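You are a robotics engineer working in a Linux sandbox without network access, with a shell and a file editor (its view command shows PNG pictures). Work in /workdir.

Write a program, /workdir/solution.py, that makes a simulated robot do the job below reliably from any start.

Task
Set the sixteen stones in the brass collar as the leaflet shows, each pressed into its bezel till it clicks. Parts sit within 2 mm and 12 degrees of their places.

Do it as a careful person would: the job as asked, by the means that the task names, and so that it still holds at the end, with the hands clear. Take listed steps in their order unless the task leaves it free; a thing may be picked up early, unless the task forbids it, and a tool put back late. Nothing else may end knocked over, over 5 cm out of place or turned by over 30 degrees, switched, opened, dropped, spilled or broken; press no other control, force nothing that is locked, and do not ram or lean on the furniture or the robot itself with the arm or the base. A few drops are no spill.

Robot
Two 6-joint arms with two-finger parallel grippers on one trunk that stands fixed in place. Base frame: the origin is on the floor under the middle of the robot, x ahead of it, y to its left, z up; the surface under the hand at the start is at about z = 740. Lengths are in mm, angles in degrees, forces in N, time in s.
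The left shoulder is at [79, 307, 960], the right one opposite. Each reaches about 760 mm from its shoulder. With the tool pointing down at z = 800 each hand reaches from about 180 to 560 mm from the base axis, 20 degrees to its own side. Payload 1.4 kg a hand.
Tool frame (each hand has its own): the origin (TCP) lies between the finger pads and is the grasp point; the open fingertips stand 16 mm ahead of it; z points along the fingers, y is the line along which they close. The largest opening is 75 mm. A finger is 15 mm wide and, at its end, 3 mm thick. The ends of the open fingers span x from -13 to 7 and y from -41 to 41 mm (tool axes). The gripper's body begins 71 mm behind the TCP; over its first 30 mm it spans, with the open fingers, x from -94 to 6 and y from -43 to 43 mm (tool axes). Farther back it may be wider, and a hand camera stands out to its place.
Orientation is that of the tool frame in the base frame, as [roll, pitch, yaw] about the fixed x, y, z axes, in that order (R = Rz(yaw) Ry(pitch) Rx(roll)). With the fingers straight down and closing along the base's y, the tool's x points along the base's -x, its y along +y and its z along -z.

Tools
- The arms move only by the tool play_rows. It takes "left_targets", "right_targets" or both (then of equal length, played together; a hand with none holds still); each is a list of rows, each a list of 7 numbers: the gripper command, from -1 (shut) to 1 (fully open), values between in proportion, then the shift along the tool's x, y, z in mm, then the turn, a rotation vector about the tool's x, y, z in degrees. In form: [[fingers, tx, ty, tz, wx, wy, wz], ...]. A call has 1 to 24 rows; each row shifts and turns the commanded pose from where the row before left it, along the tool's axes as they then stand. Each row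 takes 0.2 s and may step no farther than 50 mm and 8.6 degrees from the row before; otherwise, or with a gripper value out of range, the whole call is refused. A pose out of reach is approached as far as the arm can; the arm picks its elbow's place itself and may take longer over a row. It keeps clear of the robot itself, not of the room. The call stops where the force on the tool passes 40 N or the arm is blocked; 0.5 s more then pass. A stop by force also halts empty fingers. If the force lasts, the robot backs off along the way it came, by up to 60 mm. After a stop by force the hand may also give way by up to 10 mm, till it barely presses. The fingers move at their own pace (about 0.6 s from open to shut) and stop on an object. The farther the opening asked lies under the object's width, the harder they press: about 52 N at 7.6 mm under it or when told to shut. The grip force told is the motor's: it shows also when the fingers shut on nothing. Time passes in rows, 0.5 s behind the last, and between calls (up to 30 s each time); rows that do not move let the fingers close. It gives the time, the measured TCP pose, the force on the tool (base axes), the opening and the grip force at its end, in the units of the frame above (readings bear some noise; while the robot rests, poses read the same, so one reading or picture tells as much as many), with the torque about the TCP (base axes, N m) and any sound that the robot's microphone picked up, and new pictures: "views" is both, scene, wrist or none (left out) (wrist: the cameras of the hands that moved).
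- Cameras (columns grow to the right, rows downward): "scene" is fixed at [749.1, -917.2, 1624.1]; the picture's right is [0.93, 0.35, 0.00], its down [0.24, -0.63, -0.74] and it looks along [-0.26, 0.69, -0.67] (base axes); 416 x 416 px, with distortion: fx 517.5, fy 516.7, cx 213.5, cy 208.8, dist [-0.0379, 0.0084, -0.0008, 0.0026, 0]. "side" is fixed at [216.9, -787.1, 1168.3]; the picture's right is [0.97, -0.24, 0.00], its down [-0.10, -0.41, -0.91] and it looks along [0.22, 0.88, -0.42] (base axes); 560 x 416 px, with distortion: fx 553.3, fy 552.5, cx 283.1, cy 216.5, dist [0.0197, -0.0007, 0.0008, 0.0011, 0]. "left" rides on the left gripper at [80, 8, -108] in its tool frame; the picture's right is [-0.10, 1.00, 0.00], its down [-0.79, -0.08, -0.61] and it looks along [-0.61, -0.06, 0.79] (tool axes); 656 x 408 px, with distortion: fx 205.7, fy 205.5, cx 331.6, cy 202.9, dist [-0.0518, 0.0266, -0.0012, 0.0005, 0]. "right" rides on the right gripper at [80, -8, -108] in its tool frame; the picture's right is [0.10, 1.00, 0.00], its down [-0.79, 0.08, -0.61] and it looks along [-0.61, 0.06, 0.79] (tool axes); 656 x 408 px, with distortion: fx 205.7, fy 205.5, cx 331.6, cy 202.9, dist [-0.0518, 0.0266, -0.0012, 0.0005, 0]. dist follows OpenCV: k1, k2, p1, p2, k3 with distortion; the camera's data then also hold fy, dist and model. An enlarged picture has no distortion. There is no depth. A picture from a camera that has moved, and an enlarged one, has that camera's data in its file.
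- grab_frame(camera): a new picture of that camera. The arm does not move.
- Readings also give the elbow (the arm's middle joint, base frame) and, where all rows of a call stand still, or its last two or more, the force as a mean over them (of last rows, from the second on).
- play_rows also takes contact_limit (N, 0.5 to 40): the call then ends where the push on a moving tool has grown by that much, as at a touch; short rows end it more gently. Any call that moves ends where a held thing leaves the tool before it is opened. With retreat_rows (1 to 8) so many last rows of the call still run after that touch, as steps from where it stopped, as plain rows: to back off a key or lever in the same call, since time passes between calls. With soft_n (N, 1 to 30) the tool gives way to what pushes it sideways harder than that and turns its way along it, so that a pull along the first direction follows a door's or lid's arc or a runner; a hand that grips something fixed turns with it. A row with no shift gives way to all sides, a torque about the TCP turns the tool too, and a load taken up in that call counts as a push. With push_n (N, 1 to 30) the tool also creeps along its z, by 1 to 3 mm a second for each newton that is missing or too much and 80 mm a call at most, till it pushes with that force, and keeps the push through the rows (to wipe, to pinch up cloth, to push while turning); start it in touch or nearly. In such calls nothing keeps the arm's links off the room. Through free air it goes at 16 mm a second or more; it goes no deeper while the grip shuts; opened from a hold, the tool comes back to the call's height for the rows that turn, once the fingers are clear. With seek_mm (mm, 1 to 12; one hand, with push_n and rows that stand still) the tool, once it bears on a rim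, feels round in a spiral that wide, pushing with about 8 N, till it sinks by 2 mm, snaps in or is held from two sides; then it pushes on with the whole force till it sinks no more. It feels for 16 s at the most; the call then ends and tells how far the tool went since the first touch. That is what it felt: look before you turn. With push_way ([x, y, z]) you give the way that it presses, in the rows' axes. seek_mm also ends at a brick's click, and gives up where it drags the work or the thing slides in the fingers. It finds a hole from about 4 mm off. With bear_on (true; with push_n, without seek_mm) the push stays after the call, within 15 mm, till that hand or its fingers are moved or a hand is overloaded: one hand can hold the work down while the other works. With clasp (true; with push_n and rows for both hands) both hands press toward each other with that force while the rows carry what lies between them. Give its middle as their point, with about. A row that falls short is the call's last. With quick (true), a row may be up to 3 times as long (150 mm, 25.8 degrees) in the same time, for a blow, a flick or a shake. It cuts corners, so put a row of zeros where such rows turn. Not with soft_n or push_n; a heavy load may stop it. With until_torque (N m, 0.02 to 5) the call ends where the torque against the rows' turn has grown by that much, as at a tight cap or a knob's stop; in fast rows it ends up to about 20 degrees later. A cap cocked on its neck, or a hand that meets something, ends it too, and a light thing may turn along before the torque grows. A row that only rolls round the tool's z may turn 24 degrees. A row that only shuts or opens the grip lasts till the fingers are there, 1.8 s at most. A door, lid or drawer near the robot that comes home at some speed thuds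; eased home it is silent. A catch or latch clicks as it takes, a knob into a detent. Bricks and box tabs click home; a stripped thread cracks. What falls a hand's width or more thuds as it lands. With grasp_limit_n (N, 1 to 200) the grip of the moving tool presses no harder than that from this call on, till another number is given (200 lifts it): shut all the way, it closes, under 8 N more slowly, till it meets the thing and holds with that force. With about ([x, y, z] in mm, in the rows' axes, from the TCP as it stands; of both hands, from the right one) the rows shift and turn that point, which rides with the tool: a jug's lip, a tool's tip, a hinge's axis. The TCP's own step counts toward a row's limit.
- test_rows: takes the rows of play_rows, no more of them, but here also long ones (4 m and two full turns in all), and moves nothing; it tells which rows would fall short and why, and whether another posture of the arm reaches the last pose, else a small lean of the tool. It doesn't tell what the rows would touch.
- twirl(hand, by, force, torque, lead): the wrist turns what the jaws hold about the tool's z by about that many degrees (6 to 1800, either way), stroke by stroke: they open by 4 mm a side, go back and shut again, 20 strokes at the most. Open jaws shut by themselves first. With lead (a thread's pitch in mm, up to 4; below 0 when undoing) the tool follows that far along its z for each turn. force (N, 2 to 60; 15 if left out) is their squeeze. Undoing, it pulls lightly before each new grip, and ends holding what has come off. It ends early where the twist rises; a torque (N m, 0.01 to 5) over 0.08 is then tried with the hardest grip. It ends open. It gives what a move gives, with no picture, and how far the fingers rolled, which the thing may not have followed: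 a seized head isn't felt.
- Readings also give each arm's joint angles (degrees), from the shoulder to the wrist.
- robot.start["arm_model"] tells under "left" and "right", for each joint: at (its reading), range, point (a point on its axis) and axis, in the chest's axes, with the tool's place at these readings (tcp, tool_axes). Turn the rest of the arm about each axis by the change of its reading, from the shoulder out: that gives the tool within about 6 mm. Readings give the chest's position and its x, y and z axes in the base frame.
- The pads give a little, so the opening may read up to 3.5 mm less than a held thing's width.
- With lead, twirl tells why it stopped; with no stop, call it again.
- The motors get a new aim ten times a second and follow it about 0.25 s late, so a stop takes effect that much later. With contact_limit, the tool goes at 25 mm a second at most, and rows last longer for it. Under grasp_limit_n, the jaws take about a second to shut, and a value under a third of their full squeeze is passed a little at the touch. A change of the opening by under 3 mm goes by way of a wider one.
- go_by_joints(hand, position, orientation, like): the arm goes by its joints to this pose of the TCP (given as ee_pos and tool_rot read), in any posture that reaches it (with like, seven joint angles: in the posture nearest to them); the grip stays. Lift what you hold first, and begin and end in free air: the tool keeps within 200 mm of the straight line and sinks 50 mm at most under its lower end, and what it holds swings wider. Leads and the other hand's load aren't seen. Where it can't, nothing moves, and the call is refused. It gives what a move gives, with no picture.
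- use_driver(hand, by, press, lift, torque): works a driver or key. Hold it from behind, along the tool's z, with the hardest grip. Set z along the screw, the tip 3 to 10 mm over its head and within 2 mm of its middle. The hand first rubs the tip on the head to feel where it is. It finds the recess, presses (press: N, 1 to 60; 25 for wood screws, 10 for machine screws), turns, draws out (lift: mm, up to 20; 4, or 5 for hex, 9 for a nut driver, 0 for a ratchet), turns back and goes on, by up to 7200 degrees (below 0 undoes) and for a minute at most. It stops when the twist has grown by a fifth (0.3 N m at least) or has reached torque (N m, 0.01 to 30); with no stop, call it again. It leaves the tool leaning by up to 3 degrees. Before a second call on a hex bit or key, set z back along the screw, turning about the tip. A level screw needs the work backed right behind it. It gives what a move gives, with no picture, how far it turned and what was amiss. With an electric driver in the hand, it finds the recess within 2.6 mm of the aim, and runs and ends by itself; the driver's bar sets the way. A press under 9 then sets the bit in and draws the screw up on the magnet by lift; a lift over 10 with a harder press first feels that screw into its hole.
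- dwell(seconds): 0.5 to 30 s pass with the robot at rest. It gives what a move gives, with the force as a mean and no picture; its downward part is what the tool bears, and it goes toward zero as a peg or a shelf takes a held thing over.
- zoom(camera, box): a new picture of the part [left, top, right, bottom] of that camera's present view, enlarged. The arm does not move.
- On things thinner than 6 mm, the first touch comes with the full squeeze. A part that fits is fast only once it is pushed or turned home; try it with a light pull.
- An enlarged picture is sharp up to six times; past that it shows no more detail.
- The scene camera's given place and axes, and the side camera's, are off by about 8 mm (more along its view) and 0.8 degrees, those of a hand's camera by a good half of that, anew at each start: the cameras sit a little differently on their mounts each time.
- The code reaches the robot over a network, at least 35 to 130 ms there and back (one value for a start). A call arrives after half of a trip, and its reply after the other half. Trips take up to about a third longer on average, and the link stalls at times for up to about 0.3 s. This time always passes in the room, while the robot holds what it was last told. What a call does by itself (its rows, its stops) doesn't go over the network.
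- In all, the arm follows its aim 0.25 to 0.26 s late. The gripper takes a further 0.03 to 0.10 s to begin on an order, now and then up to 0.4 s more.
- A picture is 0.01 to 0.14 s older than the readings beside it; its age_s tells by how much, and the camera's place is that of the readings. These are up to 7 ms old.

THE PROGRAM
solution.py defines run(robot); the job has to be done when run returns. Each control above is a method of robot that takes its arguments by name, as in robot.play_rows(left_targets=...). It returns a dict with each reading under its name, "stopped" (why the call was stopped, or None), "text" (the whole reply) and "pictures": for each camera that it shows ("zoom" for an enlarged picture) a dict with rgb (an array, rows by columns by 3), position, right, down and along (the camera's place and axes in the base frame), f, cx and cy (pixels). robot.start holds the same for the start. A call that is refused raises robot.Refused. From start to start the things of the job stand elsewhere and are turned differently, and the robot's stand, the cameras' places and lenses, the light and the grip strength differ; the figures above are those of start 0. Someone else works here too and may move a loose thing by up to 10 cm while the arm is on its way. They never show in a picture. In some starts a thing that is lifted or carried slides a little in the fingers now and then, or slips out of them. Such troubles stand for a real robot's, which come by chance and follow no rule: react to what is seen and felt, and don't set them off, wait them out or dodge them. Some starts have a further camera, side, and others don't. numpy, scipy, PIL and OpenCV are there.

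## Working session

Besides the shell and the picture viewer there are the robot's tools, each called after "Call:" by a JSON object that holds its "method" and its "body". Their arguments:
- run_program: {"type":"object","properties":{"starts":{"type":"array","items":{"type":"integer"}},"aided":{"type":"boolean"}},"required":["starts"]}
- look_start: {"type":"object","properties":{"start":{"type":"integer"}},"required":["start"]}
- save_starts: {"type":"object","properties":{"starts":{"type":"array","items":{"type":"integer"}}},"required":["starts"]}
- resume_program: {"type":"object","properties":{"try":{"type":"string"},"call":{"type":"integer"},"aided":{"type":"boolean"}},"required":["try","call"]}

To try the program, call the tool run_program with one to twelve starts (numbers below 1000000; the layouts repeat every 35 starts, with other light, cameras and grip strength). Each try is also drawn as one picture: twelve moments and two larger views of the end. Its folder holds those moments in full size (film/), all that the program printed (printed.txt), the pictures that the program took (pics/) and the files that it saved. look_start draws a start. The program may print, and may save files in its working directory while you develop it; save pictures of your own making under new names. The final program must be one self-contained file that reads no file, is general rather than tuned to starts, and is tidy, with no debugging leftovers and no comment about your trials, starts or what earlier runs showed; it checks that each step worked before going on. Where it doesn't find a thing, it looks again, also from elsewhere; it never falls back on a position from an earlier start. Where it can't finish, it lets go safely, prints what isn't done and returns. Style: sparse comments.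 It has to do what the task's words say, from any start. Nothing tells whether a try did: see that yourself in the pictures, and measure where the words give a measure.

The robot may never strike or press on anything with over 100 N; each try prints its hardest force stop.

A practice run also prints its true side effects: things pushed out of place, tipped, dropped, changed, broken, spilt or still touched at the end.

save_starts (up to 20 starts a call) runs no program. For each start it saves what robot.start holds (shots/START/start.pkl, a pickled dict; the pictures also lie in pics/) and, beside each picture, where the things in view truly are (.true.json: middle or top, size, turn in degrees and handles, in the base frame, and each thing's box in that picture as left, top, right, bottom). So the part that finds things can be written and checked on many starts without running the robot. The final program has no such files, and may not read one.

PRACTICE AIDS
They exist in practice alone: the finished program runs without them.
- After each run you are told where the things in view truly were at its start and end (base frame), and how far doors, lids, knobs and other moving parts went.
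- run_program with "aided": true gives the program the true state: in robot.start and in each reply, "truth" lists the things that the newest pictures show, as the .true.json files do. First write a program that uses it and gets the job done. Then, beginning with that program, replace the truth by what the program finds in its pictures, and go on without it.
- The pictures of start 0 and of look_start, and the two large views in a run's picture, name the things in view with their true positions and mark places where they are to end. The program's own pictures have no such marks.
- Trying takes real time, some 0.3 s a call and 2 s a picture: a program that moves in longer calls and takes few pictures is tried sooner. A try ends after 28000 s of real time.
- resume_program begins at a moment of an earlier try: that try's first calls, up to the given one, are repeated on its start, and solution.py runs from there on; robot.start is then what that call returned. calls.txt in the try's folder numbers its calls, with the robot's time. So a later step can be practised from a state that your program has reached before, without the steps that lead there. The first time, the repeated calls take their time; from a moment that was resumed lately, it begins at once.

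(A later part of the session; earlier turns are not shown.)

```bash
cd /workdir; ls; wc -l src/*.py solution.py; cmp solution.py data/solution_v3.py; grep -n "AREA" src/*.py
```

```text
__pycache__
bias.py
build.py
callno.py
data
dev.py
devlib.py
ed.py
exp.py
lg.sh
mk.sh
pic.py
pics
runs
sh.py
shots
solution.py
src
st.py
start0
tmp
tools_sheet.py
   230 src/a_model.py
   175 src/b_vision.py
   277 src/bb_stones.py
   241 src/c_arm.py
   120 src/d_setup.py
   208 src/e_plan.py
   451 src/f_job.py
  1652 solution.py
  3354 total
src/a_model.py:102:AREA = np.array([[-400.0, -450.0], [150.0, 450.0]])
src/bb_stones.py:15:        coarse = blurred(cv2.resize(light, None, fx=1 / scale, fy=1 / scale, interpolation=cv2.INTER_AREA), 1)
src/bb_stones.py:28:    areas = stats[1:, cv2.CC_STAT_AREA] / scale ** 2
src/bb_stones.py:35:    ground = np.stack(np.meshgrid(*[np.arange(*span, 1 / scale) for span in AREA.T], [0.0]), -1)[:, :, 0]
src/bb_stones.py:42:            pixel = view.project(np.r_[AREA[0] + centre / scale, 0])
src/e_plan.py:13:    CORNER, SIZE = AREA[0] - 160, (np.ptp(AREA, axis=0) + 320).astype(int)
src/f_job.py:136:        spots = grid(np.arange(*AREA[:, 0], 20), np.arange(*AREA[:, 1], 20), [0])
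```

```bash
cd /workdir; cat src/a_model.py; cat src/f_job.py
```

```text
"""Sets the sixteen stones in the brass collar.

Places are given in the collar's frame: the origin is the middle of its ring on the
board, x leads away from the robot, z is up. A hand's frame has the tool's axes and its
origin between the fingertips, at their corner on the camera's side.
"""
import itertools
from dataclasses import dataclass

import cv2
import numpy as np
from scipy.optimize import approx_fprime, least_squares
from scipy.spatial.transform import Rotation
from scipy.special import softmax


# ---------------------------------------------------------------- geometry

def rot(vector):
    vector = np.array(vector, float)
    return Rotation.from_rotvec(vector.reshape(-1, 3), degrees=True).as_matrix().reshape(*vector.shape, 3)


def rot_about(axis, degrees):
    return rot(np.multiply.outer(degrees, np.eye(3)[axis]))


def rotvec(rotation):
    return Rotation.from_matrix(rotation).as_rotvec(degrees=True)


def frame(rotation=np.eye(3), position=(0, 0, 0)):
    rotation, position = np.asarray(rotation), np.asarray(position)
    pose = np.zeros(np.broadcast_shapes(rotation.shape[:-2], position.shape[:-1]) + (4, 4))
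    pose[..., :3, :3], pose[..., :3, 3], pose[..., 3, 3] = rotation, position, 1
    return pose


def raised(pose, height):
    return frame(position=(0, 0, height)) @ pose


def nudged(pose, step, pivot):
    """The pose shifted by step[:3] and turned by step[3:6] about a point."""
    turn = rot(step[3:6])
    return frame(turn, pivot + step[:3] - turn @ pivot) @ pose


def apply(pose, points):
    return points @ np.swapaxes(pose[..., :3, :3], -1, -2) + pose[..., None, :3, 3]


def circle(count):
    angles = np.arange(count) * 2 * np.pi / count
    return np.c_[np.cos(angles), np.sin(angles)]


def grid(*axes):
    return np.array(list(itertools.product(*axes)), float)


def unit(vectors):
    return vectors / np.linalg.norm(vectors, axis=-1, keepdims=True)


def pointing(heading, tilt):
    """Fingers down, camera looking along the heading, tips led forward by the tilt."""
    return rot_about(2, heading) @ rot_about(1, 180 - np.asarray(tilt))


def azimuth(vectors):
    return np.degrees(np.arctan2(vectors[..., 1], vectors[..., 0]))


def wrapped(degrees, period=360):
    return (degrees + period / 2) % period - period / 2


def tilt_of(pose):
    return np.degrees(np.arccos(np.clip(pose[..., 2, 2], -1, 1)))


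def flattened(pose):
    return frame(rot_about(2, azimuth(pose[..., :3, 0])), pose[..., :3, 3])


def on_board(pose, point):
    """The pose laid flat on the board, so that a point of it keeps its place as seen from above."""
    flat = flattened(pose)
    flat[:3, 3] = (flat[:3, 3] + apply(pose - flat, point)[0]) * [1, 1, 0]
    return flat


inv = np.linalg.inv
norm = np.linalg.norm


# ---------------------------------------------------------------- the kit

TABLE = -12.0
BOARD = np.array([[-165.0, -290.0], [95.0, 290.0]])
AREA = np.array([[-400.0, -450.0], [150.0, 450.0]])
EASEL = np.array([[100.0, -215.0], [400.0, 215.0]])
HALF_HEIGHT = 6.0
FLOOR, RIM = 1.5, 5.0
SYMMETRY = {'small': 0, 'large': 0, 'oval': 180, 'square': 90, 'teardrop': 360}
NORMALS = circle(48)


def level_at(points, margin=0.0):
    """Height of the table, or of the board, under points."""
    within = (points[..., :2] > BOARD[0] - margin) & (points[..., :2] < BOARD[1] + margin)
    return np.where(within.all(-1), 0, TABLE)


def outline(shape, margin=0.0):
    if shape == 'oval':
        points = NORMALS * np.square([10.8, 7]) / norm(NORMALS * [10.8, 7], axis=1, keepdims=True)
    elif shape == 'square':
        points = np.sign(NORMALS @ [[1, 1e-3], [-1e-3, 1]]) * 5 + NORMALS * 2.5
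    elif shape == 'teardrop':
        belly, point = NORMALS * 9.55 - [3.95, 0], np.where(NORMALS[:, 1:] > 0, [13.45, 1.5], [13.45, -1.5])
        points = np.where(((belly - point) * NORMALS).sum(1, keepdims=True) > 0, belly, point)
    else:
        points = NORMALS * (10 if shape == 'large' else 7.5)
    return points + NORMALS * margin


def stacked(*rings):
    return np.vstack([np.c_[ring, np.full(len(ring), z)] for ring, z in rings])


def stone_body(shape):
    wall = outline(shape)
    dome = [(wall * np.cos(angle), 7.9 + 4.3 * np.sin(angle)) for angle in np.radians([0, 19, 37, 55, 75])]
    return stacked((outline(shape, -1), 0), (wall, 1.1), *dome) - [0, 0, HALF_HEIGHT]


BODY = {shape: stone_body(shape) for shape in SYMMETRY}


def on_arc(radius, degrees):
    return radius * np.array([-np.cos(np.radians(degrees)), np.sin(np.radians(degrees))])


class Bezel:
    def __init__(self, shape, colour, radius, degrees):
        self.shape, self.colour, self.place = shape, colour, on_arc(radius, degrees)
        self.name = f'{shape} {colour} stone at {degrees} degrees'
        self.seat = frame(position=[*self.place, FLOOR + HALF_HEIGHT])
        self.cup = stacked((outline(shape, 3.25) + self.place, 1), (outline(shape, 1.7) + self.place, RIM))


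LEAFLET = (
    (('teardrop', 'teal', 116.5, [0]), ('large', 'red', 78, [0])),
    (('oval', 'blue', 112.5, [18, -18]), ('small', 'white', 78, [26, -26])),
    (('large', 'teal', 112.5, [36, -36]), ('square', 'blue', 78, [52, -52])),
    (('small', 'red', 78, [78, -78]), ('small', 'teal', 112.5, [72, -72]), ('oval', 'orange', 112.5, [54, -54])),
)
STEPS = [[Bezel(shape, colour, radius, angle) for shape, colour, radius, angles in step for angle in angles]
         for step in LEAFLET]
BEZELS = sum(STEPS, [])
CUPS = [bezel.cup for bezel in BEZELS]
SHAPES = {bezel.colour: sorted({other.shape for other in BEZELS if other.colour == bezel.colour}) for bezel in BEZELS}
COLLAR_MIDDLE = np.array([-70.0, 0.0, 0.0])


def collar_links():
    def strip(start, end, width):
        side = unit(end - start)[::-1] * [-width / 2, width / 2]
        corners = np.array([start + side, end + side, end - side, start - side])
        return stacked((corners, 0), (corners, 1.2))

    links = [strip(on_arc(r, a), on_arc(r, a + 6), 6.4)
             for r, span in ((78, 78), (112.5, 72)) for a in range(-span, span, 6)]
    links += [strip(on_arc(60, a), on_arc(78, a), 4.4) for a in range(-78, 79, 26)]
    links += [strip(on_arc(78, a), on_arc(112.5, a), 4.4) for a in (-72, -54, 0, 54, 72)]
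    return links + [stacked((NORMALS * 62, 0), (NORMALS * 62, 4), (NORMALS * 57, 10))]


LINKS = collar_links()


# ---------------------------------------------------------------- the robot's build

TIP = np.array([7.0, 0.0, 16.0])
WRIST = np.array([44.0, 0.0, 166.0])
SHOULDER, UPPER_ARM, FOREARM, WRIST_LINK, ELBOW_SET = 20.0, 264.0, 252.2, 74.1, 13.75
# depth behind the tip, width and thickness of a finger
FINGER = np.array([[0, 12, 3], [16, 27, 7.5], [40, 50, 26], [87, 101, 26]])


def forward(angles):
    """Tool pose in the frame of the arm's foot."""
    base, shoulder, elbow, wrist, yaw, roll = np.moveaxis(angles, -1, 0)
    pitch = 180 - shoulder - elbow - wrist
    slopes = np.radians(np.stack([shoulder, shoulder + elbow - ELBOW_SET, 180 - pitch], -1))
    lengths = [UPPER_ARM, FOREARM, WRIST_LINK]
    centre = np.stack([SHOULDER + np.sin(slopes) @ lengths, 0 * base, np.cos(slopes) @ lengths], -1)
    rotation = rot_about(1, -pitch) @ rot_about(0, yaw) @ rot_about(1, 180) @ rot_about(2, roll)
    return frame(rot_about(2, base)) @ frame(rotation, centre + rotation @ WRIST)


def inverse(tool):
    """Joint angles for tool poses, and the reach that is left."""
    centre = tool[..., :3, 3] - tool[..., :3, :3] @ WRIST
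    base = np.degrees(np.arctan2(centre[..., 1], centre[..., 0]))
    axes = rot_about(2, -base) @ tool[..., :3, :3]
    pitch = np.arctan2(axes[..., 0, 2], -axes[..., 2, 2])
    yaw = np.arcsin(np.clip(axes[..., 1, 2], -1, 1))
    roll = np.arctan2(axes[..., 1, 0], axes[..., 1, 1])
    out = norm(centre[..., :2], axis=-1) - SHOULDER - WRIST_LINK * np.sin(pitch)
    up = centre[..., 2] + WRIST_LINK * np.cos(pitch)
    span = np.hypot(out, up)
    bend = np.arccos(np.clip((span ** 2 - UPPER_ARM ** 2 - FOREARM ** 2) / (2 * UPPER_ARM * FOREARM), -1, 1))
    shoulder = np.arctan2(out, up) - np.arctan2(FOREARM * np.sin(bend), UPPER_ARM + FOREARM * np.cos(bend))
    angles = np.degrees(np.stack([np.radians(base), shoulder, bend, np.pi - pitch - shoulder - bend, yaw, roll], -1))
    return angles + [0, 0, ELBOW_SET, -ELBOW_SET, 0, 0], UPPER_ARM + FOREARM - span


def finger_pieces(gap):
    return [np.array([[-x, sign * (gap / 2 + y), -depth]
                      for depth, width, thickness in FINGER[i:i + 2] for x in (0, width) for y in (0, thickness)])
            for sign in (1, -1) for i in range(len(FINGER) - 1)]


GRIPPER_BODY = grid((-110, -55, -15), (-45, -22, 0, 22, 45), (-80, -120))
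CAMERA_BOX = grid((-12, 0, 12), (-23, -8, 8, 23), (-23, -11, 0)) @ rot_about(1, -37.5).T + [73, 0, -124]
WRIST_BOX = grid((-95, -10), (-40, 40), (-205,))
OUTERMOST = np.vstack([GRIPPER_BODY[[0, 1, 8, 9, 21, 29]], CAMERA_BOX[[0, 9, 24, 26, 33, 35]], WRIST_BOX])


# ---------------------------------------------------------------- the job

CARRY = 38.0
TIP_GAP = 1.3
LOW_EYE = 55.0


class Mishap(Exception):
    """A stone isn't where, or as, it was thought to be."""


def framed(eyes, target, spots, width):
    """Which spots each camera pose shows well in a picture round the target, and how steeply."""
    local = apply(inv(eyes), np.vstack([target, spots]))
    flat = local[..., :2] / np.maximum(local[..., 2:], 1)
    middle, flat = flat[:, :1], flat[:, 1:]
    inside = (abs(flat - middle) < width / local[:, :1, 2:] * [.46, .28]) & (abs(flat) < [1.45, .9])
    past_fingers = (flat[..., 1] < -.18) | (abs(flat[..., 0]) > .25 + flat[..., 1])
    steepness = unit(eyes[:, None, :3, 3] - spots)[..., 2]
    return steepness * (inside.all(-1) & past_fingers & (steepness > .65))


def sweep(arm, spots, width):
    """Views that together show the spots from above."""
    arm.gap = 0
    while len(spots):
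        target = spots[norm(spots - spots[0], axis=1) < width / 2].mean(0)
        hands = arm.viewpoints(target, np.array([.55, .7, .9]) * width)
        shown = framed(hands @ arm.eye, target, spots, width)
        if shown.any():
            best = (shown.sum(1) + 30 * (shown[:, 0] > 0) - .1 * arm.distance(hands) + 99 * shown.any(1)).argmax()
            arm.travel(hands[best], 70, rest=2)
            yield arm.look(target, width)
            spots = spots[1:][shown[best, 1:] == 0]
        else:
            spots = spots[1:]


class Job:
    def __init__(self, arms):
        self.arms, self.busy = arms, None
        self.loose, self.filled = [], []
        self.collar, self.collar_lost = np.eye(4), False

    def use(self, arm):
        if self.busy not in (None, arm):
            park(self.busy)
        self.busy = arm

    def seated(self):
        return [apply(bezel.seat, BODY[bezel.shape]) for bezel in self.filled]

    def clicks(self):
        return sum(arm.clicks for arm in self.arms)

    def on_collar(self, place):
        x, y, _ = apply(inv(self.collar), place)[0]
        return np.hypot(x, y) < 130 and x < 10

    def relief(self, without=None):
        return Relief([apply(self.collar, solid) for solid in CUPS + LINKS + self.seated()]
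                      + [stone.solid() for stone in self.loose if stone is not without])

    # -- finding stones

    def fitting(self, colour, shape):
        return [stone for stone in self.loose if (stone.colour, stone.shape) == (colour, shape)]

    def lacking(self, colour, shape):
        empty = [(bezel.colour, bezel.shape) for bezel in BEZELS if bezel not in self.filled]
        return empty.count((colour, shape)) - len(self.fitting(colour, shape))

    def wanted(self):
        return {colour for colour, shapes in SHAPES.items() for shape in shapes if self.lacking(colour, shape) > 0}

    def known(self, colour, place, within):
        places = [stone.place for stone in self.loose if stone.colour == colour]
        places += [(self.collar @ bezel.seat)[:3, 3] for bezel in self.filled if bezel.colour == colour]
        return any(norm((other - place)[:2]) < within for other in places)

    def guess(self, colour, place):
        """On the collar, a stone is likely to be the one for the nearest empty bezel."""
        seats = {bezel: self.collar @ bezel.seat for bezel in BEZELS if bezel.colour == colour}
        bezel = min(seats, key=lambda bezel: norm(seats[bezel][:3, 3] - place)
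                    + 500 * (bezel in self.filled or self.lacking(colour, bezel.shape) <= 0))
        height = 16 if norm((place - self.collar[:3, 3])[:2]) < 57 else 11
        return Stone(colour, bezel.shape, frame(self.collar[:3, :3], [*place[:2], height]), True)

    def inspect(self, arm, colour, place):
        """Looks at a place from several sides, till it is plain what lies there and how."""
        self.use(arm)
        relief, views, glimpses, stone, blanks = self.relief(), [], [], None, 0
        arm.gap, hands = 0, arm.viewpoints(place, (150, 190, 250, 320))
        eyes = (hands @ arm.eye)[:, :3, 3]
        rays = unit(place - eyes)
        costs = norm(place - eyes, axis=1) / 80 + 2 * relief.screens(eyes, unit(place - [0, 0, 9] - eyes), place)
        for slope in (.65, .55, .42, .42, .7)[:len(hands)]:
            best = (costs + 6 * np.abs(rays[:, 2] + slope) + arm.distance(hands) / 150).argmin()
            costs += 8 * np.maximum(rays @ rays[best] - .5, 0)
            arm.travel(hands[best], rest=2)
            view = arm.look(place, 100)
            keep('insp', view, Stone(colour, 'small', np.eye(4)), frame(position=place), arm)  #D
            seen = find_outline(view, colour, place, 15 if len(views) > 1 else 22)
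            blanks += seen is None
            if blanks == 2:
                break
            if seen is None:
                continue
            draw(seen[0], [], seen[1])  #D
            views.append(view), glimpses.append(seen)
            place = meeting_point(glimpses)
            if self.known(colour, place, 9):
                return None
            if self.on_collar(place):
                stone = self.guess(colour, place) if len(views) > 2 else None
                lead = 0  #D
                if len(views) > 3:
                    break
            elif len(views) > 1:
                stone, lead = identify([find_outline(view, colour, place, 12, relief) for view in views], colour)
                if lead > .35:
                    break
        if stone:
            report('vague' if stone.vague else 'found', stone, arm, len(views), round(lead, 2))  #D
            if not stone.vague:
                stone.settle()
            self.loose.append(stone)
        else:  #D
            log('nothing', colour, place, len(views))  #D
        return stone

    def search(self, near=None):
        """Looks for the stones that are missing, first round a place, then everywhere, and ever more closely."""
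        spots = grid(np.arange(*AREA[:, 0], 20), np.arange(*AREA[:, 1], 20), [0])
        spots = spots[(level_at(spots) == 0) | (self.relief().heights(spots)[:, 0] < 0)]
< truncated lines 368-395 >
... arm, stone):
        self.loose.remove(stone)
        found = self.inspect(arm, stone.colour, stone.place)
        if found is None:
            self.search(stone.place)
        elif norm(found.place - stone.place) < 15:
            found.failed_grasps, found.staged = stone.failed_grasps, stone.staged

    # -- handling them

    def approach(self, plan):
        """Brings the hand over a stone; returns the stone's pose as seen from there, and how high the hand hovers."""
        arm, stone = plan.arm, plan.stone
        hover = 10 + np.ptp(stone.solid()[:, 2])
        arm.gap = plan.gap
        arm.travel(raised(stone.pose @ inv(plan.held), hover), settle=.6)
        if stone.vague:
            level = self.collar_height(arm, stone.pose)
            pose = None if level is None else raised(stone.pose, level)
        else:
            view = arm.look(stone.place, 90)
            pose = locate(view, stone, stone.pose, self.relief(stone))
            keep('hover', view, stone, stone.pose if pose is None else pose, arm)  #D
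        log('  hover', np.array(locate.quality) * 100, *(() if pose is None else (pose[:3, 3] - stone.place, round(wrapped(azimuth(pose[:3, 0]) - azimuth(stone.pose[:3, 0])), 1))))  #D
        if pose is None:
            raise Mishap('it lies otherwise')
        return pose, hover

    def rake(self, plan):
        arm, stone = plan.arm, plan.stone
        shift = (plan.end @ plan.held - stone.pose)[:3, 3]
        pose, hover = self.approach(plan)
        start = frame(stone.pose[:3, :3], pose[:3, 3]) @ inv(plan.held)
        self.reach_round(plan, start, hover)
        for part in np.linspace(0, 1, 8)[1:]:
            error = start[:3, 3] + part * shift - arm.hand()[:3, 3]
            arm.bear_down([*np.clip(error[:2], -12, 12), min(error[2] + 2, 0)])
            log('  rake', (arm.hand() - start)[:3, 3] - part * shift, force(arm))  #D
        stone.pose = frame(position=shift * .8) @ stone.pose
        arm.move(raised(arm.hand(), CARRY), pace=.6)
        self.find_again(arm, stone)

    def reach_round(self, plan, grasp, hover):
        """Lowers the fingers beside a stone."""
        if plan.arm.ease(grasp) < -4:
            raise Mishap('it is out of reach that way')
        for _ in range(3):
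            plan.arm.move(raised(grasp, hover), settle=.4)
            arrived = plan.arm.descend(grasp[:3, 3], *((1, 2) if plan.touches else ()))
            log('  touch', (plan.arm.hand() - grasp)[:3, 3] @ rot_about(2, azimuth(grasp[:3, 1]) - 90), force(plan.arm))  #D
            if arrived:
                return
        raise Mishap('the fingers do not get round it')

    def take(self, plan):
        """Picks a stone up; returns its pose in the hand."""
        arm, stone = plan.arm, plan.stone
        pose, hover = self.approach(plan)
        self.reach_round(plan, pose @ inv(plan.held), hover)
        arm.set_gap(0, 5)
        if abs(arm.opening() + 1.5 - plan.width) > (10 if stone.vague else 2.5 + plan.wobble):
            log('  gap', arm.opening(), plan.width)  #D
            raise Mishap('it is not between the fingers')
        held = inv(arm.hand()) @ pose
        held[1, 3] = plan.held[1, 3]
        if stone.vague:
            arm.move(raised(arm.hand(), 8), pace=.4, settle=.3)
            lifted = self.collar_height(arm, arm.hand() @ held)
            log('  lifted', arm.opening(), lifted)  #D
            if lifted is None or lifted > pose[2, 3] - stone.place[2] + 2:
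                arm.move(raised(arm.hand(), -8), pace=.4, settle=.3)
                raise Mishap('the collar comes along')
        else:
            held = self.measure_hold(plan, held)
        arm.move(raised(arm.hand(), CARRY - arm.hand()[2, 3]), pace=.6)
        self.check_hold(plan)
        return held

    def measure_hold(self, plan, held):
        """A picture tells the line on which a grasped stone lies; the fingertips on the ground tell how far along."""
        arm, stone = plan.arm, plan.stone
        view = arm.look((arm.hand() @ held)[:3, 3], 90)
        keep('shut', view, stone, view.hand @ held, arm)  #D
        pose = follow(view, stone, view.hand @ held, 1.2)
        ray = unit(pose[:3, 3] - view.pose[:3, 3])
        tips, bottom = (apply(view.hand, points)[:, 2].min()
                        for points in (np.vstack(finger_pieces(plan.width)), apply(held, BODY[stone.shape])))
        log('  shut', arm.opening(), round(plan.width, 1), 'moved', (pose - view.hand @ held)[:3, 3], round(azimuth(pose[:3, 0]) - azimuth((view.hand @ held)[:3, 0]), 1), 'under', round(tips - bottom, 1), 'ray', round(ray[2], 2), np.array(follow.quality) * 10)  #D
        if plan.touches:
            pose[:3, 3] += ray * ray[2] * np.clip(tips - bottom - TIP_GAP, -4, 3) / (ray[2] ** 2 + .15)
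        return inv(view.hand) @ pose

    def check_hold(self, plan):
        if plan.arm.opening() < 5 or plan.arm.has_dropped():
            plan.stone.pose = on_board(plan.arm.hand() @ plan.held, np.zeros(3))
            raise Mishap('it has slipped out')

    def let_go(self, plan, rise=CARRY):
        plan.arm.set_gap(max(plan.width, plan.arm.opening()) + 9, 3)
        plan.arm.move(raised(plan.arm.hand(), rise), pace=.6)

    def put_down(self, plan, held, end):
        arm, stone = plan.arm, plan.stone
        points = np.vstack([apply(held, BODY[stone.shape]), *finger_pieces(plan.width)])
        end = raised(end, level_at(end[:3, 3]) - apply(end, points)[:, 2].min())
        arm.travel(raised(end, 12), CARRY, settle=.4)
        self.check_hold(plan)
        arm.bear_down([0, 0, end[2, 3] - arm.hand()[2, 3]], 1, 2)
        stone.pose, stone.failed_grasps, stone.staged = arm.hand() @ held, [], True
        self.let_go(plan)
        self.find_again(arm, stone)

    def sight_collar(self, view, others=()):
        """The collar's pose as this view shows it, or None."""
        pose, local = view.pose, inv(self.collar)
        view.pose = local @ pose
        others = [*others, *(stone.solid() for stone in self.loose if self.on_collar(stone.place))]
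        found = align_to_collar(view, 6, self.seated() + [apply(local, other) for other in others], firmness=2)
        collar, view.pose, self.collar_lost = pose @ inv(view.pose), pose, found is None
        return None if found is None else collar

    def collar_height(self, arm, pose):
        """How much higher than thought the collar shows next to a stone at that pose."""
        view = arm.look(.7 * pose[:3, 3] + .3 * apply(self.collar, COLLAR_MIDDLE)[0], 200)
        collar = self.sight_collar(view, [apply(pose, BODY['large'])])
        draw(view, [apply(collar if collar is not None else self.collar, cup) for cup in CUPS], big=True)  #D
        return None if collar is None else apply(collar @ inv(self.collar), pose[:3, 3])[0, 2] - pose[2, 3]

    def find_collar_again(self, arm):
        middle = apply(self.collar, COLLAR_MIDDLE)[0]
        look_down_on(arm, middle)
        self.collar = find_collar(arm.look(middle, 480), self.collar, 110, range(-30, 31, 3))[1]
        collar = self.sight_collar(arm.look(apply(self.collar, COLLAR_MIDDLE)[0], 300))
        self.collar = on_board(self.collar if collar is None else collar, COLLAR_MIDDLE)
        log('collar again', self.collar[:3, 3], azimuth(self.collar[:3, 0]), collar is None)  #D

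    def line_up(self, plan, held, bezel):
        """Brings the held stone just over its bezel; returns the seat's pose, or None if that can't be done."""
        arm, stone = plan.arm, plan.stone
        over, collar = plan.end @ plan.held @ inv(held), None
        target = apply(self.collar, .7 * bezel.seat[:3, 3] + .3 * COLLAR_MIDDLE)[0]
        if (over @ arm.eye)[2, 3] < LOW_EYE:
            arm.travel(raised(over, 30), CARRY, settle=.8)
            collar = self.sight_collar(arm.look(target, 200), [apply(arm.hand() @ held, BODY[stone.shape])])
            log('  high', (over @ arm.eye)[2, 3].round(), None if collar is None else (collar @ bezel.seat - bezel.seat)[:3, 3])  #D
        arm.travel(raised(over, 4), CARRY * (collar is None), settle=.8)
        for attempt in range(8):
            self.check_hold(plan)
            view = arm.look(target, 200)
            keep('over', view, stone, view.hand @ held, arm)  #D
            pose = follow(view, stone, view.hand @ held, .4)
            slide = (inv(view.hand) @ pose - held)[:3, 3]
            seen = self.sight_collar(view, [apply(pose, BODY[stone.shape])])
            collar = collar if seen is None else seen
            draw(view, [apply(collar if collar is not None else self.collar, cup) for cup in CUPS], big=True)  #D
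            log('  over', slide, np.array(follow.quality) * 10, np.array(getattr(view, 'quality', [0, 0])) * [1, 10], 'BLIND' * (seen is None))  #D
            if norm(slide) > 1.1 or collar is None:
                return None
            seat = collar @ bezel.seat
            goal = seat[:3, 3] + [0, 0, DROP]
            goal = goal + (SPOIL(bezel) if SPOIL else 0)  #D
            error = goal - pose[:3, 3]
            twist = wrapped(azimuth(seat[:3, 0]) - azimuth(pose[:3, 0]), SYMMETRY[stone.shape] or 1e-6)
            log('    err', error, round(twist, 1), 'fix', (seat - bezel.seat)[:3, 3], rotvec(collar[:3, :3]))  #D
            slack = .1 * attempt
            if norm(error[:2]) < .5 + slack and abs(error[2]) < 1.9 + slack and abs(twist) < 2 + 3 * slack:
                self.collar = on_board(collar, bezel.seat[:3, 3])
                stone.pose = pose
                report('  drop', stone, arm)  #D
                keep('drop', view, stone, pose - frame(position=(seat - bezel.seat)[:3, 3]) + np.eye(4), arm)  #D
                return seat
            if abs(twist) > 1.5:
                arm.move(nudged(view.hand, np.r_[error[:2], max(error[2] + 2, 0), 0, 0, twist], pose[:3, 3]), settle=.5)
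            arm.steer(held[:3, 3] + slide, goal, .35)

    def press(self, arm, seat, newtons):
        """Presses on the stone in a bezel with the shut fingertips."""
        rotation, top = arm.hand()[:3, :3], seat[:3, 3] + [0, 0, HALF_HEIGHT]
        point = np.array([-np.interp(-rotation[2, 0], (-.35, 0, .35, .65), (10, 6, 3, 1.5)), 0, 0])
        hand = frame(rotation, top - rotation @ point)
        arm.set_gap(0, 3)
        arm.move(raised(hand, 9), settle=.4)
        arm.steer(point, top + [0, 0, 9], 1)
        arm.bear_down([0, 0, -9], *np.arange(2, newtons + 1, 2), newtons)
        log('  press', apply(arm.hand(), point)[0] - top, force(arm))  #D
        arm.bear_down([0, 0, 0], -newtons / 2, -newtons)
        arm.move(raised(hand, 25))

    # -- the order of things

    def plan(self, bezel):
        """The cheapest way to set a stone; failing that, to bring one to where it can be taken."""
        def choices(stones):
            for stone in stones:
                relief = self.relief(stone)
                yield from ((arm, stone, Grasps(arm, stone, relief), relief) for arm in self.arms)

        def cheapest(plans):
            return min(filter(None, plans), key=lambda plan: plan.cost, default=None)

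        strays = [stone for stone in self.loose if stone.vague]
        stones = strays or self.fitting(bezel.colour, bezel.shape)
        if not stones:
            raise Trouble(f'a {bezel.shape} {bezel.colour} stone is not to be found')
        neighbours = [other for other in self.loose
                      if other not in stones and min(norm(other.place - stone.place) for stone in stones) < 60]
        options = list(choices(stones))
        near = [(arm, stone, *rest) for arm, stone, *rest in options
                if norm((stone.place - arm.world[:3, 3])[:2]) < SAFE_REACH]
        plan = (cheapest(plan_setting(*option, self.collar @ bezel.seat) for option in near if not strays)
                or cheapest(plan_relay(*option) for option in near)
                or cheapest(plan_relay(*option) for option in choices(neighbours))
                or cheapest(plan_rake(arm, stone, relief) for arm, stone, _, relief in options)
                or cheapest(plan_relay(*option) for option in options))
        if not plan:
            raise Trouble(f'no hand can get at a {stones[0].shape} {stones[0].colour} stone')
        return plan

    def carry_out(self, plan, bezel):
        arm, stone, clicks = plan.arm, plan.stone, self.clicks()
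        if plan.kind == 'rake':
            return self.rake(plan)
        held = self.take(plan)
        if plan.kind == 'relay':
            return self.put_down(plan, held, plan.end)
        seat = self.line_up(plan, held, bezel)
        if seat is None:
            return self.put_down(plan, held, plan_put_down(arm, held[None], stone.shape, self.relief(stone))[1][0])
        self.let_go(plan, 16)
        stone.pose = seat
        peek(self, arm, stone, seat)  #D
        for newtons in (8, 14):
            self.press(arm, seat, newtons)
            if self.clicks() > clicks:
                return
        raise Mishap('it has not clicked')

    def set_stone(self, bezel):
        clicks = self.clicks()
        for _ in range(20):
            if self.collar_lost:
                self.find_collar_again(self.busy)
            if not self.fitting(bezel.colour, bezel.shape):
                self.search()
            plan = self.plan(bezel)
            log('PLAN', bezel.name, plan.arm.side, plan.kind, describe(plan), 't', max(arm.reply['time'] for arm in self.arms))  #D
            self.use(plan.arm)
            plan.stone.failed_grasps.append((plan.stone.pose @ inv(plan.held))[:3, :3])
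            try:
                self.carry_out(plan, bezel)
            except Mishap as mishap:
                log('MISHAP', mishap)  #D
                print(f'Trying again with the {plan.stone.shape} {plan.stone.colour} stone: {mishap}.')
                self.let_go(plan)
                self.find_again(plan.arm, plan.stone)
            if self.clicks() > clicks:
                seat = self.collar @ bezel.seat
                self.loose = [stone for stone in self.loose if norm((stone.pose - seat)[:2, 3]) > 12]
                self.filled.append(bezel)
                return
        raise Trouble(f'the {bezel.name} will not go in')


def withdraw(arm):
    """Lays down what the hand may hold, and clears away."""
    if arm.gap == 0 and arm.opening() > 5:
        hand = arm.hand()
        arm.move(raised(hand, min(level_at(hand[:3, 3]) + 14 - hand[2, 3], 0)), pace=.5)
        arm.set_gap(arm.opening() + 10, 3)
    park(arm)


def run(robot):
    guess = frame(position=[630, 0, 752])
    job = Job([Arm(robot, side, guess) for side in ('left', 'right')])
    try:
        calibrate(job.arms)
        job.search()
        for bezel in BEZELS:
            job.set_stone(bezel)
    except Exception as trouble:
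        print('Stopped:', trouble)
        print('Not set:', '; '.join(bezel.name for bezel in BEZELS if bezel not in job.filled))
    else:
        print('All sixteen stones have clicked into their bezels.')
    for arm in job.arms:
        withdraw(arm)
```

```bash
cd /workdir; sed -n 130,172p src/f_job.py; echo ------; cat src/e_plan.py
```

```text
        else:  #D
            log('nothing', colour, place, len(views))  #D
        return stone

    def search(self, near=None):
        """Looks for the stones that are missing, first round a place, then everywhere, and ever more closely."""
        spots = grid(np.arange(*AREA[:, 0], 20), np.arange(*AREA[:, 1], 20), [0])
        spots = spots[(level_at(spots) == 0) | (self.relief().heights(spots)[:, 0] < 0)]
        spots = spots[spots[:, 0] > self.arms[0].world[0, 3] + 130]
        rounds = [(spots, width) for width in (420, 330, 260)]
        if near is not None:
            away = norm(spots - near, axis=1)
            rounds = [(spots[away < 55], 300), (spots[away < 135], 360)] + rounds
        for number, (spots, width) in enumerate(rounds):
            log('search', number, self.wanted(), 't', self.arms[0].reply['time'])  #D
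            self.loose = [stone for stone in self.loose if self.lacking(stone.colour, stone.shape) >= 0]
            distances = np.array([norm(spots - arm.world[:3, 3], axis=1) for arm in self.arms])
            for arm, own in sorted(zip(self.arms, distances == distances.min(0)), key=lambda pair: -pair[1].sum()):
                if own.any() and self.wanted():
                    self.use(arm)
                    hints = [hint for view in sweep(arm, spots[own], width) for hint in spot_stones(view)]
                    if not (number or self.filled):
                        hints = [(colour, place) for colour, place in hints if not self.on_collar(place)]
                    self.follow_up(arm, hints, spots[own])
            if not self.wanted():
                return

    def follow_up(self, arm, hints, spots):
        hints = [(colour, place) for colour, place in hints if norm(spots - place, axis=1).min() < 30]
        while hints := [hint for hint in hints if hint[0] in self.wanted() and not self.known(*hint, 15)]:
            colour, first = min(hints, key=lambda hint: (self.on_collar(hint[1]), norm(hint[1] - arm.hand()[:3, 3])))
            same = [hint[0] == colour and norm(hint[1] - first) < 12 for hint in hints]
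            self.inspect(arm, colour, np.mean([hint[1] for hint in itertools.compress(hints, same)], 0))
            hints = [hint for hint, done in zip(hints, same) if not done]

    def find_again(self, arm, stone):
        self.loose.remove(stone)
        found = self.inspect(arm, stone.colour, stone.place)
        if found is None:
            self.search(stone.place)
        elif norm(found.place - stone.place) < 15:
            found.failed_grasps, found.staged = stone.failed_grasps, stone.staged

------


# ---------------------------------------------------------------- choosing grasps

MARGINS = (0, 1, 2, 3, 5, 7)
TILTS = (-36, -28, -18, -8, 2, 12, 22, 30, 37, 43, 49, 53, 57)
DROP = RIM + 3 - FLOOR
SAFE_REACH = 682.0


class Relief:
    """Heights of all that the hands must keep off, widened by each of the margins."""
    CORNER, SIZE = AREA[0] - 160, (np.ptp(AREA, axis=0) + 320).astype(int)

    def __init__(self, solids):
        heights = np.full(self.SIZE[::-1], TABLE, np.float32)
        solids = [stacked((grid(*BOARD.T), 0)), stacked((grid(*EASEL.T), 300)), *solids]
        for solid in sorted(solids, key=lambda solid: solid[:, 2].max()):
            fill_hull(heights, solid[:, :2] - self.CORNER, solid[:, 2].max())
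        self.maps = np.dstack([cv2.dilate(heights, disc(2 * margin)) for margin in MARGINS])

    def heights(self, points):
        x, y = np.moveaxis(np.clip(points[..., :2] - self.CORNER + .5, 0, self.SIZE - 1).astype(int), -1, 0)
        return self.maps[y, x]

    def crowding(self, points):
        """A cost for each set of points that rises as they come near to something."""
        clear = (points[..., 2:] > self.heights(points) - .6).all(-2)
        return np.array([np.inf, 4, 2.5, 1.5, .8, .25, 0])[clear.sum(-1)]

    def screens(self, eye, rays, place):
        """Which lines of sight meet something before they come to a stone's place."""
        blocked = False
        for height in (level_at(place, 2) if place[2] < 0 else 0) + np.arange(2, 15, 2.0):
            points = eye + rays * (height - eye[..., 2:]) / np.minimum(rays[..., 2:], -1e-3)
            before = ((points - place) * rays)[..., :2].sum(-1) < 0
            blocked = blocked | (before & (self.heights(points)[..., 1] > height))
        return blocked


def hand_points(narrow, wide):
    """Points of the hand and of the room that its fingers sweep between two openings."""
    depth, across, outward, sign = grid((0, 4, 8, 13, 19, 27), np.linspace(0, 1, 6), (0, .5, 1), (1, -1)).T
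    width, thickness = (np.interp(depth, FINGER[:, 0], FINGER[:, i]) for i in (1, 2))
    y = sign * (narrow[:, None] / 2 * (1 - outward) + (wide[:, None] / 2 + thickness) * outward)
    fingers = np.stack(np.broadcast_arrays(-across * width, y, -depth), -1)
    rest = np.vstack([GRIPPER_BODY, CAMERA_BOX])
    return np.concatenate([fingers, np.broadcast_to(rest, (len(y), *rest.shape))], 1)


def heel(tilt):
    """How far the fingertips' other corner lies below the hand's origin."""
    return FINGER[0, 1] * np.sin(np.radians(np.maximum(-tilt, 0)))


def strain(arm, hands):
    """A cost for each pose that rises toward the arm's limits."""
    ease = np.minimum(arm.ease(hands), arm.ease(raised(hands, 25)) + 1)
    return np.where(ease > 1.5, .12 * np.maximum(10 - ease, 0) + (arm.joints(hands)[..., 4] / 50) ** 2, np.inf)


def contacts(stone, across):
    """Where jaws that close along those directions meet a stone: its wall's line, its width and the wobble."""
    wall, local = outline(stone.shape), across @ stone.pose[:3, :3]
    ways = unit(local[:, :2] + 1e-9)
    one, other = (softmax(sign * ways @ wall.T / .1, axis=1) @ wall for sign in (1, -1))
    skew = np.abs(((one - other) * ways[:, ::-1] * [1, -1]).sum(1))
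    lines = np.stack([np.c_[(one + other) / 2, np.full(len(ways), z)] for z in (-4.4, -1.5, 1.4)], 1)
    return apply(stone.pose, lines), np.ptp(stone.solid() @ across.T, axis=0), .5 * skew + 8 * np.abs(local[:, 2])


class Grasps:
    """The best grasp of a stone for each heading and tilt of a hand."""

    def __init__(self, arm, stone, relief):
        first = azimuth(stone.pose[:3, 2 if 25 < tilt_of(stone.pose) < 155 else 0])
        lifts, headroom = ((-1.5, 2.5), 2.5) if stone.vague else ((0, 3.5), 0)
        options = grid(first + np.arange(0, 360, 15), TILTS, range(-4, 13, 2), lifts, (8, 16))
        heading, tilt, ahead, lift, slack = options.T
        rotations = pointing(heading, tilt)
        lines, width, wobble = contacts(stone, rotations[:, :, 1])
        places = lines[:, 1] - rot_about(2, heading)[:, :, 0] * ahead[:, None]
        places[:, 2] = stone.solid()[:, 2].min() + lift + heel(tilt)
        hands = frame(rotations, places)
        x, _, z = np.moveaxis(apply(inv(hands), lines), -1, 0)
        on_pad = np.clip(np.min([-x, -z, .73 * (FINGER[0, 1] + x - .94 * z)], 0), -1, 4.5).mean(1)
        costs = strain(arm, hands) + wobble + .2 * (width - width.min()) + .5 * (4.5 - on_pad) + .4 * lift
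        costs += 1.5 * (slack < 10) + ((tilt - 12) / 25) ** 2 if stone.vague else .5 * (slack < 10)
        for failed in stone.failed_grasps:
            costs += 2.5 * (norm(rotvec(rotations @ failed.T), axis=1) < 25)
        costs[on_pad < 1] = np.inf
        open_ = np.isfinite(costs)
        points = hand_points(width[open_] - 2 * headroom, (width + slack)[open_])
        costs[open_] += relief.crowding(apply(raised(hands[open_], -headroom), points))
        rows = costs.reshape(24 * len(TILTS), -1)
        best = (rows.argmin(1) + np.arange(len(rows)) * rows.shape[1])[np.isfinite(rows.min(1))]
        self.hands, self.costs, self.tilts, self.wobble = hands[best], costs[best], tilt[best], wobble[best]
        self.widths, self.gaps, self.lifts = width[best], (width + slack)[best], lift[best]
        self.arm, self.stone, self.held = arm, stone, inv(self.hands) @ stone.pose

    def plan(self, kind, index, end, cost):
        return Plan(kind, self.arm, self.stone, self.held[index], end, cost,
                    self.gaps[index], self.widths[index], self.wobble[index], self.lifts[index] == 0)


@dataclass
class Plan:
    """To set, relay or rake a stone: its pose in the hand's frame, and the hand's pose where it lets go."""
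    kind: str
    arm: Arm
    stone: Stone
    held: np.ndarray
    end: np.ndarray
    cost: float
    gap: float
    width: float = 0.0
    wobble: float = 0.0
    touches: bool = False


def plan_setting(arm, stone, grasps, relief, seat):
    """How to take an upright stone straight to its bezel, if that isn't too awkward."""
    overhangs = stone.place[2] > 0 and (level_at(stone.solid()) < 0).any()
    if tilt_of(stone.pose) > 5 or overhangs or not len(grasps.costs):
        return None
    turns = frame(rot_about(2, np.arange(0, 360, SYMMETRY[stone.shape] or 15)))
    ends = (raised(seat, DROP) @ turns)[None] @ inv(grasps.held)[:, None]
    most_tilt, most_cost = (90, 22) if stone.staged else (35, 6)
    usable = (grasps.wobble < 1) & (grasps.tilts < most_tilt)
    costs = np.where(usable, grasps.costs + ((grasps.tilts - 8) / 25) ** 2, np.inf)[:, None] + strain(arm, ends)
    costs += np.abs(wrapped(azimuth(ends[..., :3, 1]) - 90 - azimuth(COLLAR_MIDDLE + [120, 0, 0] - seat[:3, 3]))) / 90
    which, turn = np.nonzero(costs < costs.min() + 8)
    if not len(which):
        return None
    points = hand_points(grasps.widths[which], grasps.widths[which] + 9)
    costs = costs[which, turn] + .6 * relief.crowding(apply(raised(ends[which, turn], -1.5), points))
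    if costs.min() < most_cost:
        best = costs.argmin()
        return grasps.plan('set', which[best], ends[which[best], turn[best]], costs[best])


def staging_spots(arm, relief):
    """A few level, free spots that both hands can reach."""
    spots = apply(arm.world @ inv(arm.foot), grid(range(340, 461, 10), range(-140, 141, 10), [0]))
    spots[:, 2] = level_at(spots)
    around = np.vstack([np.c_[circle(24) * radius, np.zeros(24)] for radius in range(0, 50, 7)])
    taken = relief.heights(spots[:, None] + around)[..., 2] != spots[:, 2:]
    room = np.where(taken, norm(around, axis=1), 50).min(1)
    merits = room - .05 * np.abs(norm(spots - arm.world[:3, 3], axis=1) - 420)
    chosen = []
    while len(chosen) < 4 and (not chosen or merits.max() > 30):
        chosen.append(spots[merits.argmax()])
        merits[norm(spots - chosen[-1], axis=1) < 50] = -99
    return chosen


def plan_put_down(arm, held, shape, relief):
    """For each hold, the cost and the hand's pose that leave a stone most upright and easy to take again."""
    heading, tilt = grid(range(0, 360, 15), TILTS[:-1]).T
    lifts = np.outer(heel(tilt), [0, 0, 1])
    ends = np.array([frame(pointing(heading, tilt), spot + lifts) for spot in staging_spots(arm, relief)])
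    points = hand_points(np.full(1, 12.0), np.full(1, 36.0))[0]
    costs = strain(arm, ends) + np.minimum(relief.crowding(apply(ends, points)), 60)
    extremes = costs.reshape(len(ends), 24, -1)[..., [0, -2]].sum(-1)
    next_flip = np.repeat(np.minimum(extremes, 8), len(TILTS) - 1)
    usable = np.isfinite(costs.ravel())
    ends, costs, next_flip = ends.reshape(-1, 4, 4)[usable], costs.ravel()[usable], next_flip[usable]
    poses = ends[None] @ held[:, None]
    leans = tilt_of(poses)
    falls = (poses[..., 2, :3] @ BODY[shape][::5].T).min(-1) + poses[..., 2, 3] - level_at(ends[:, :3, 3])
    turns = np.abs(wrapped(azimuth(poses[..., :3, 0]), SYMMETRY[shape] or 1e-6))
    costs = costs + np.interp(leans, (0, 25, 45, 82, 95, 180), (0, 2, 10, 10, 12, 26)) + .25 * np.maximum(falls, 0)
    costs += np.where(leans < 45, turns / 25, next_flip / 2)
    return costs.min(1), ends[costs.argmin(1)]


def plan_relay(arm, stone, grasps, relief):
    """How to move a stone to a handy spot, where it can be grasped anew."""
    if not len(grasps.costs):
        return None
    costs, ends = plan_put_down(arm, grasps.held, stone.shape, relief)
    best = (costs + grasps.costs).argmin()
    return grasps.plan('relay', best, ends[best], costs[best] + grasps.costs[best])


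def plan_rake(arm, stone, relief):
    """How to draw a stone nearer and onto free ground, with the flat side of the shut fingers."""
    outward, solid = unit((stone.place - arm.world[:3, 3]) * [1, 1, 0]), stone.solid()
    heading, tilt, roll = grid(azimuth(outward) + np.arange(-45, 46, 5), range(14, 63, 4), range(-70, 71, 10)).T
    rotations = pointing(heading, tilt) @ rot_about(2, roll)
    faces, across, along = np.moveaxis(rotations, -1, 0)
    ways, level = unit(faces * [1, 1, 0]), solid[:, 2].min()
    back = (faces @ (stone.place - solid).T).max(1) / (faces * ways).sum(1) + 3
    down = (stone.place[2] - level - FINGER[0, 2] * abs(across[:, 2])) / -along[:, 2]
    hands = frame(rotations, stone.place - ways * back[:, None] + along * down[:, None])
    costs = 8 * ways @ outward + tilt / 40 + abs(roll) / 50
    for failed in stone.failed_grasps:
        costs += 1.5 * (norm(rotvec(rotations @ failed.T), axis=1) < 12)
    points, ring = hand_points(np.zeros(1), np.zeros(1))[0], np.c_[circle(24) * 13, np.zeros(24)]
    costs += np.minimum(strain(arm, frame(position=5 * outward) @ hands), 8) / 2
    for length in (0, 15, 30, 45):
        ends = frame(position=length * ways) @ hands
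        ground = relief.heights(stone.place + length * ways[:, None] + ring)
        costs += 10 * (ground > level + 3).mean((1, 2)) + (strain(arm, ends) + relief.crowding(apply(ends, points))) / 4
        costs[level_at(ends[:, :3, 3], -4) < level - 3] = np.inf
    best = costs.argmin()
    if np.isfinite(costs[best]):
        return Plan('rake', arm, stone, inv(hands[best]) @ stone.pose, ends[best], costs[best], gap=0, touches=True)
```

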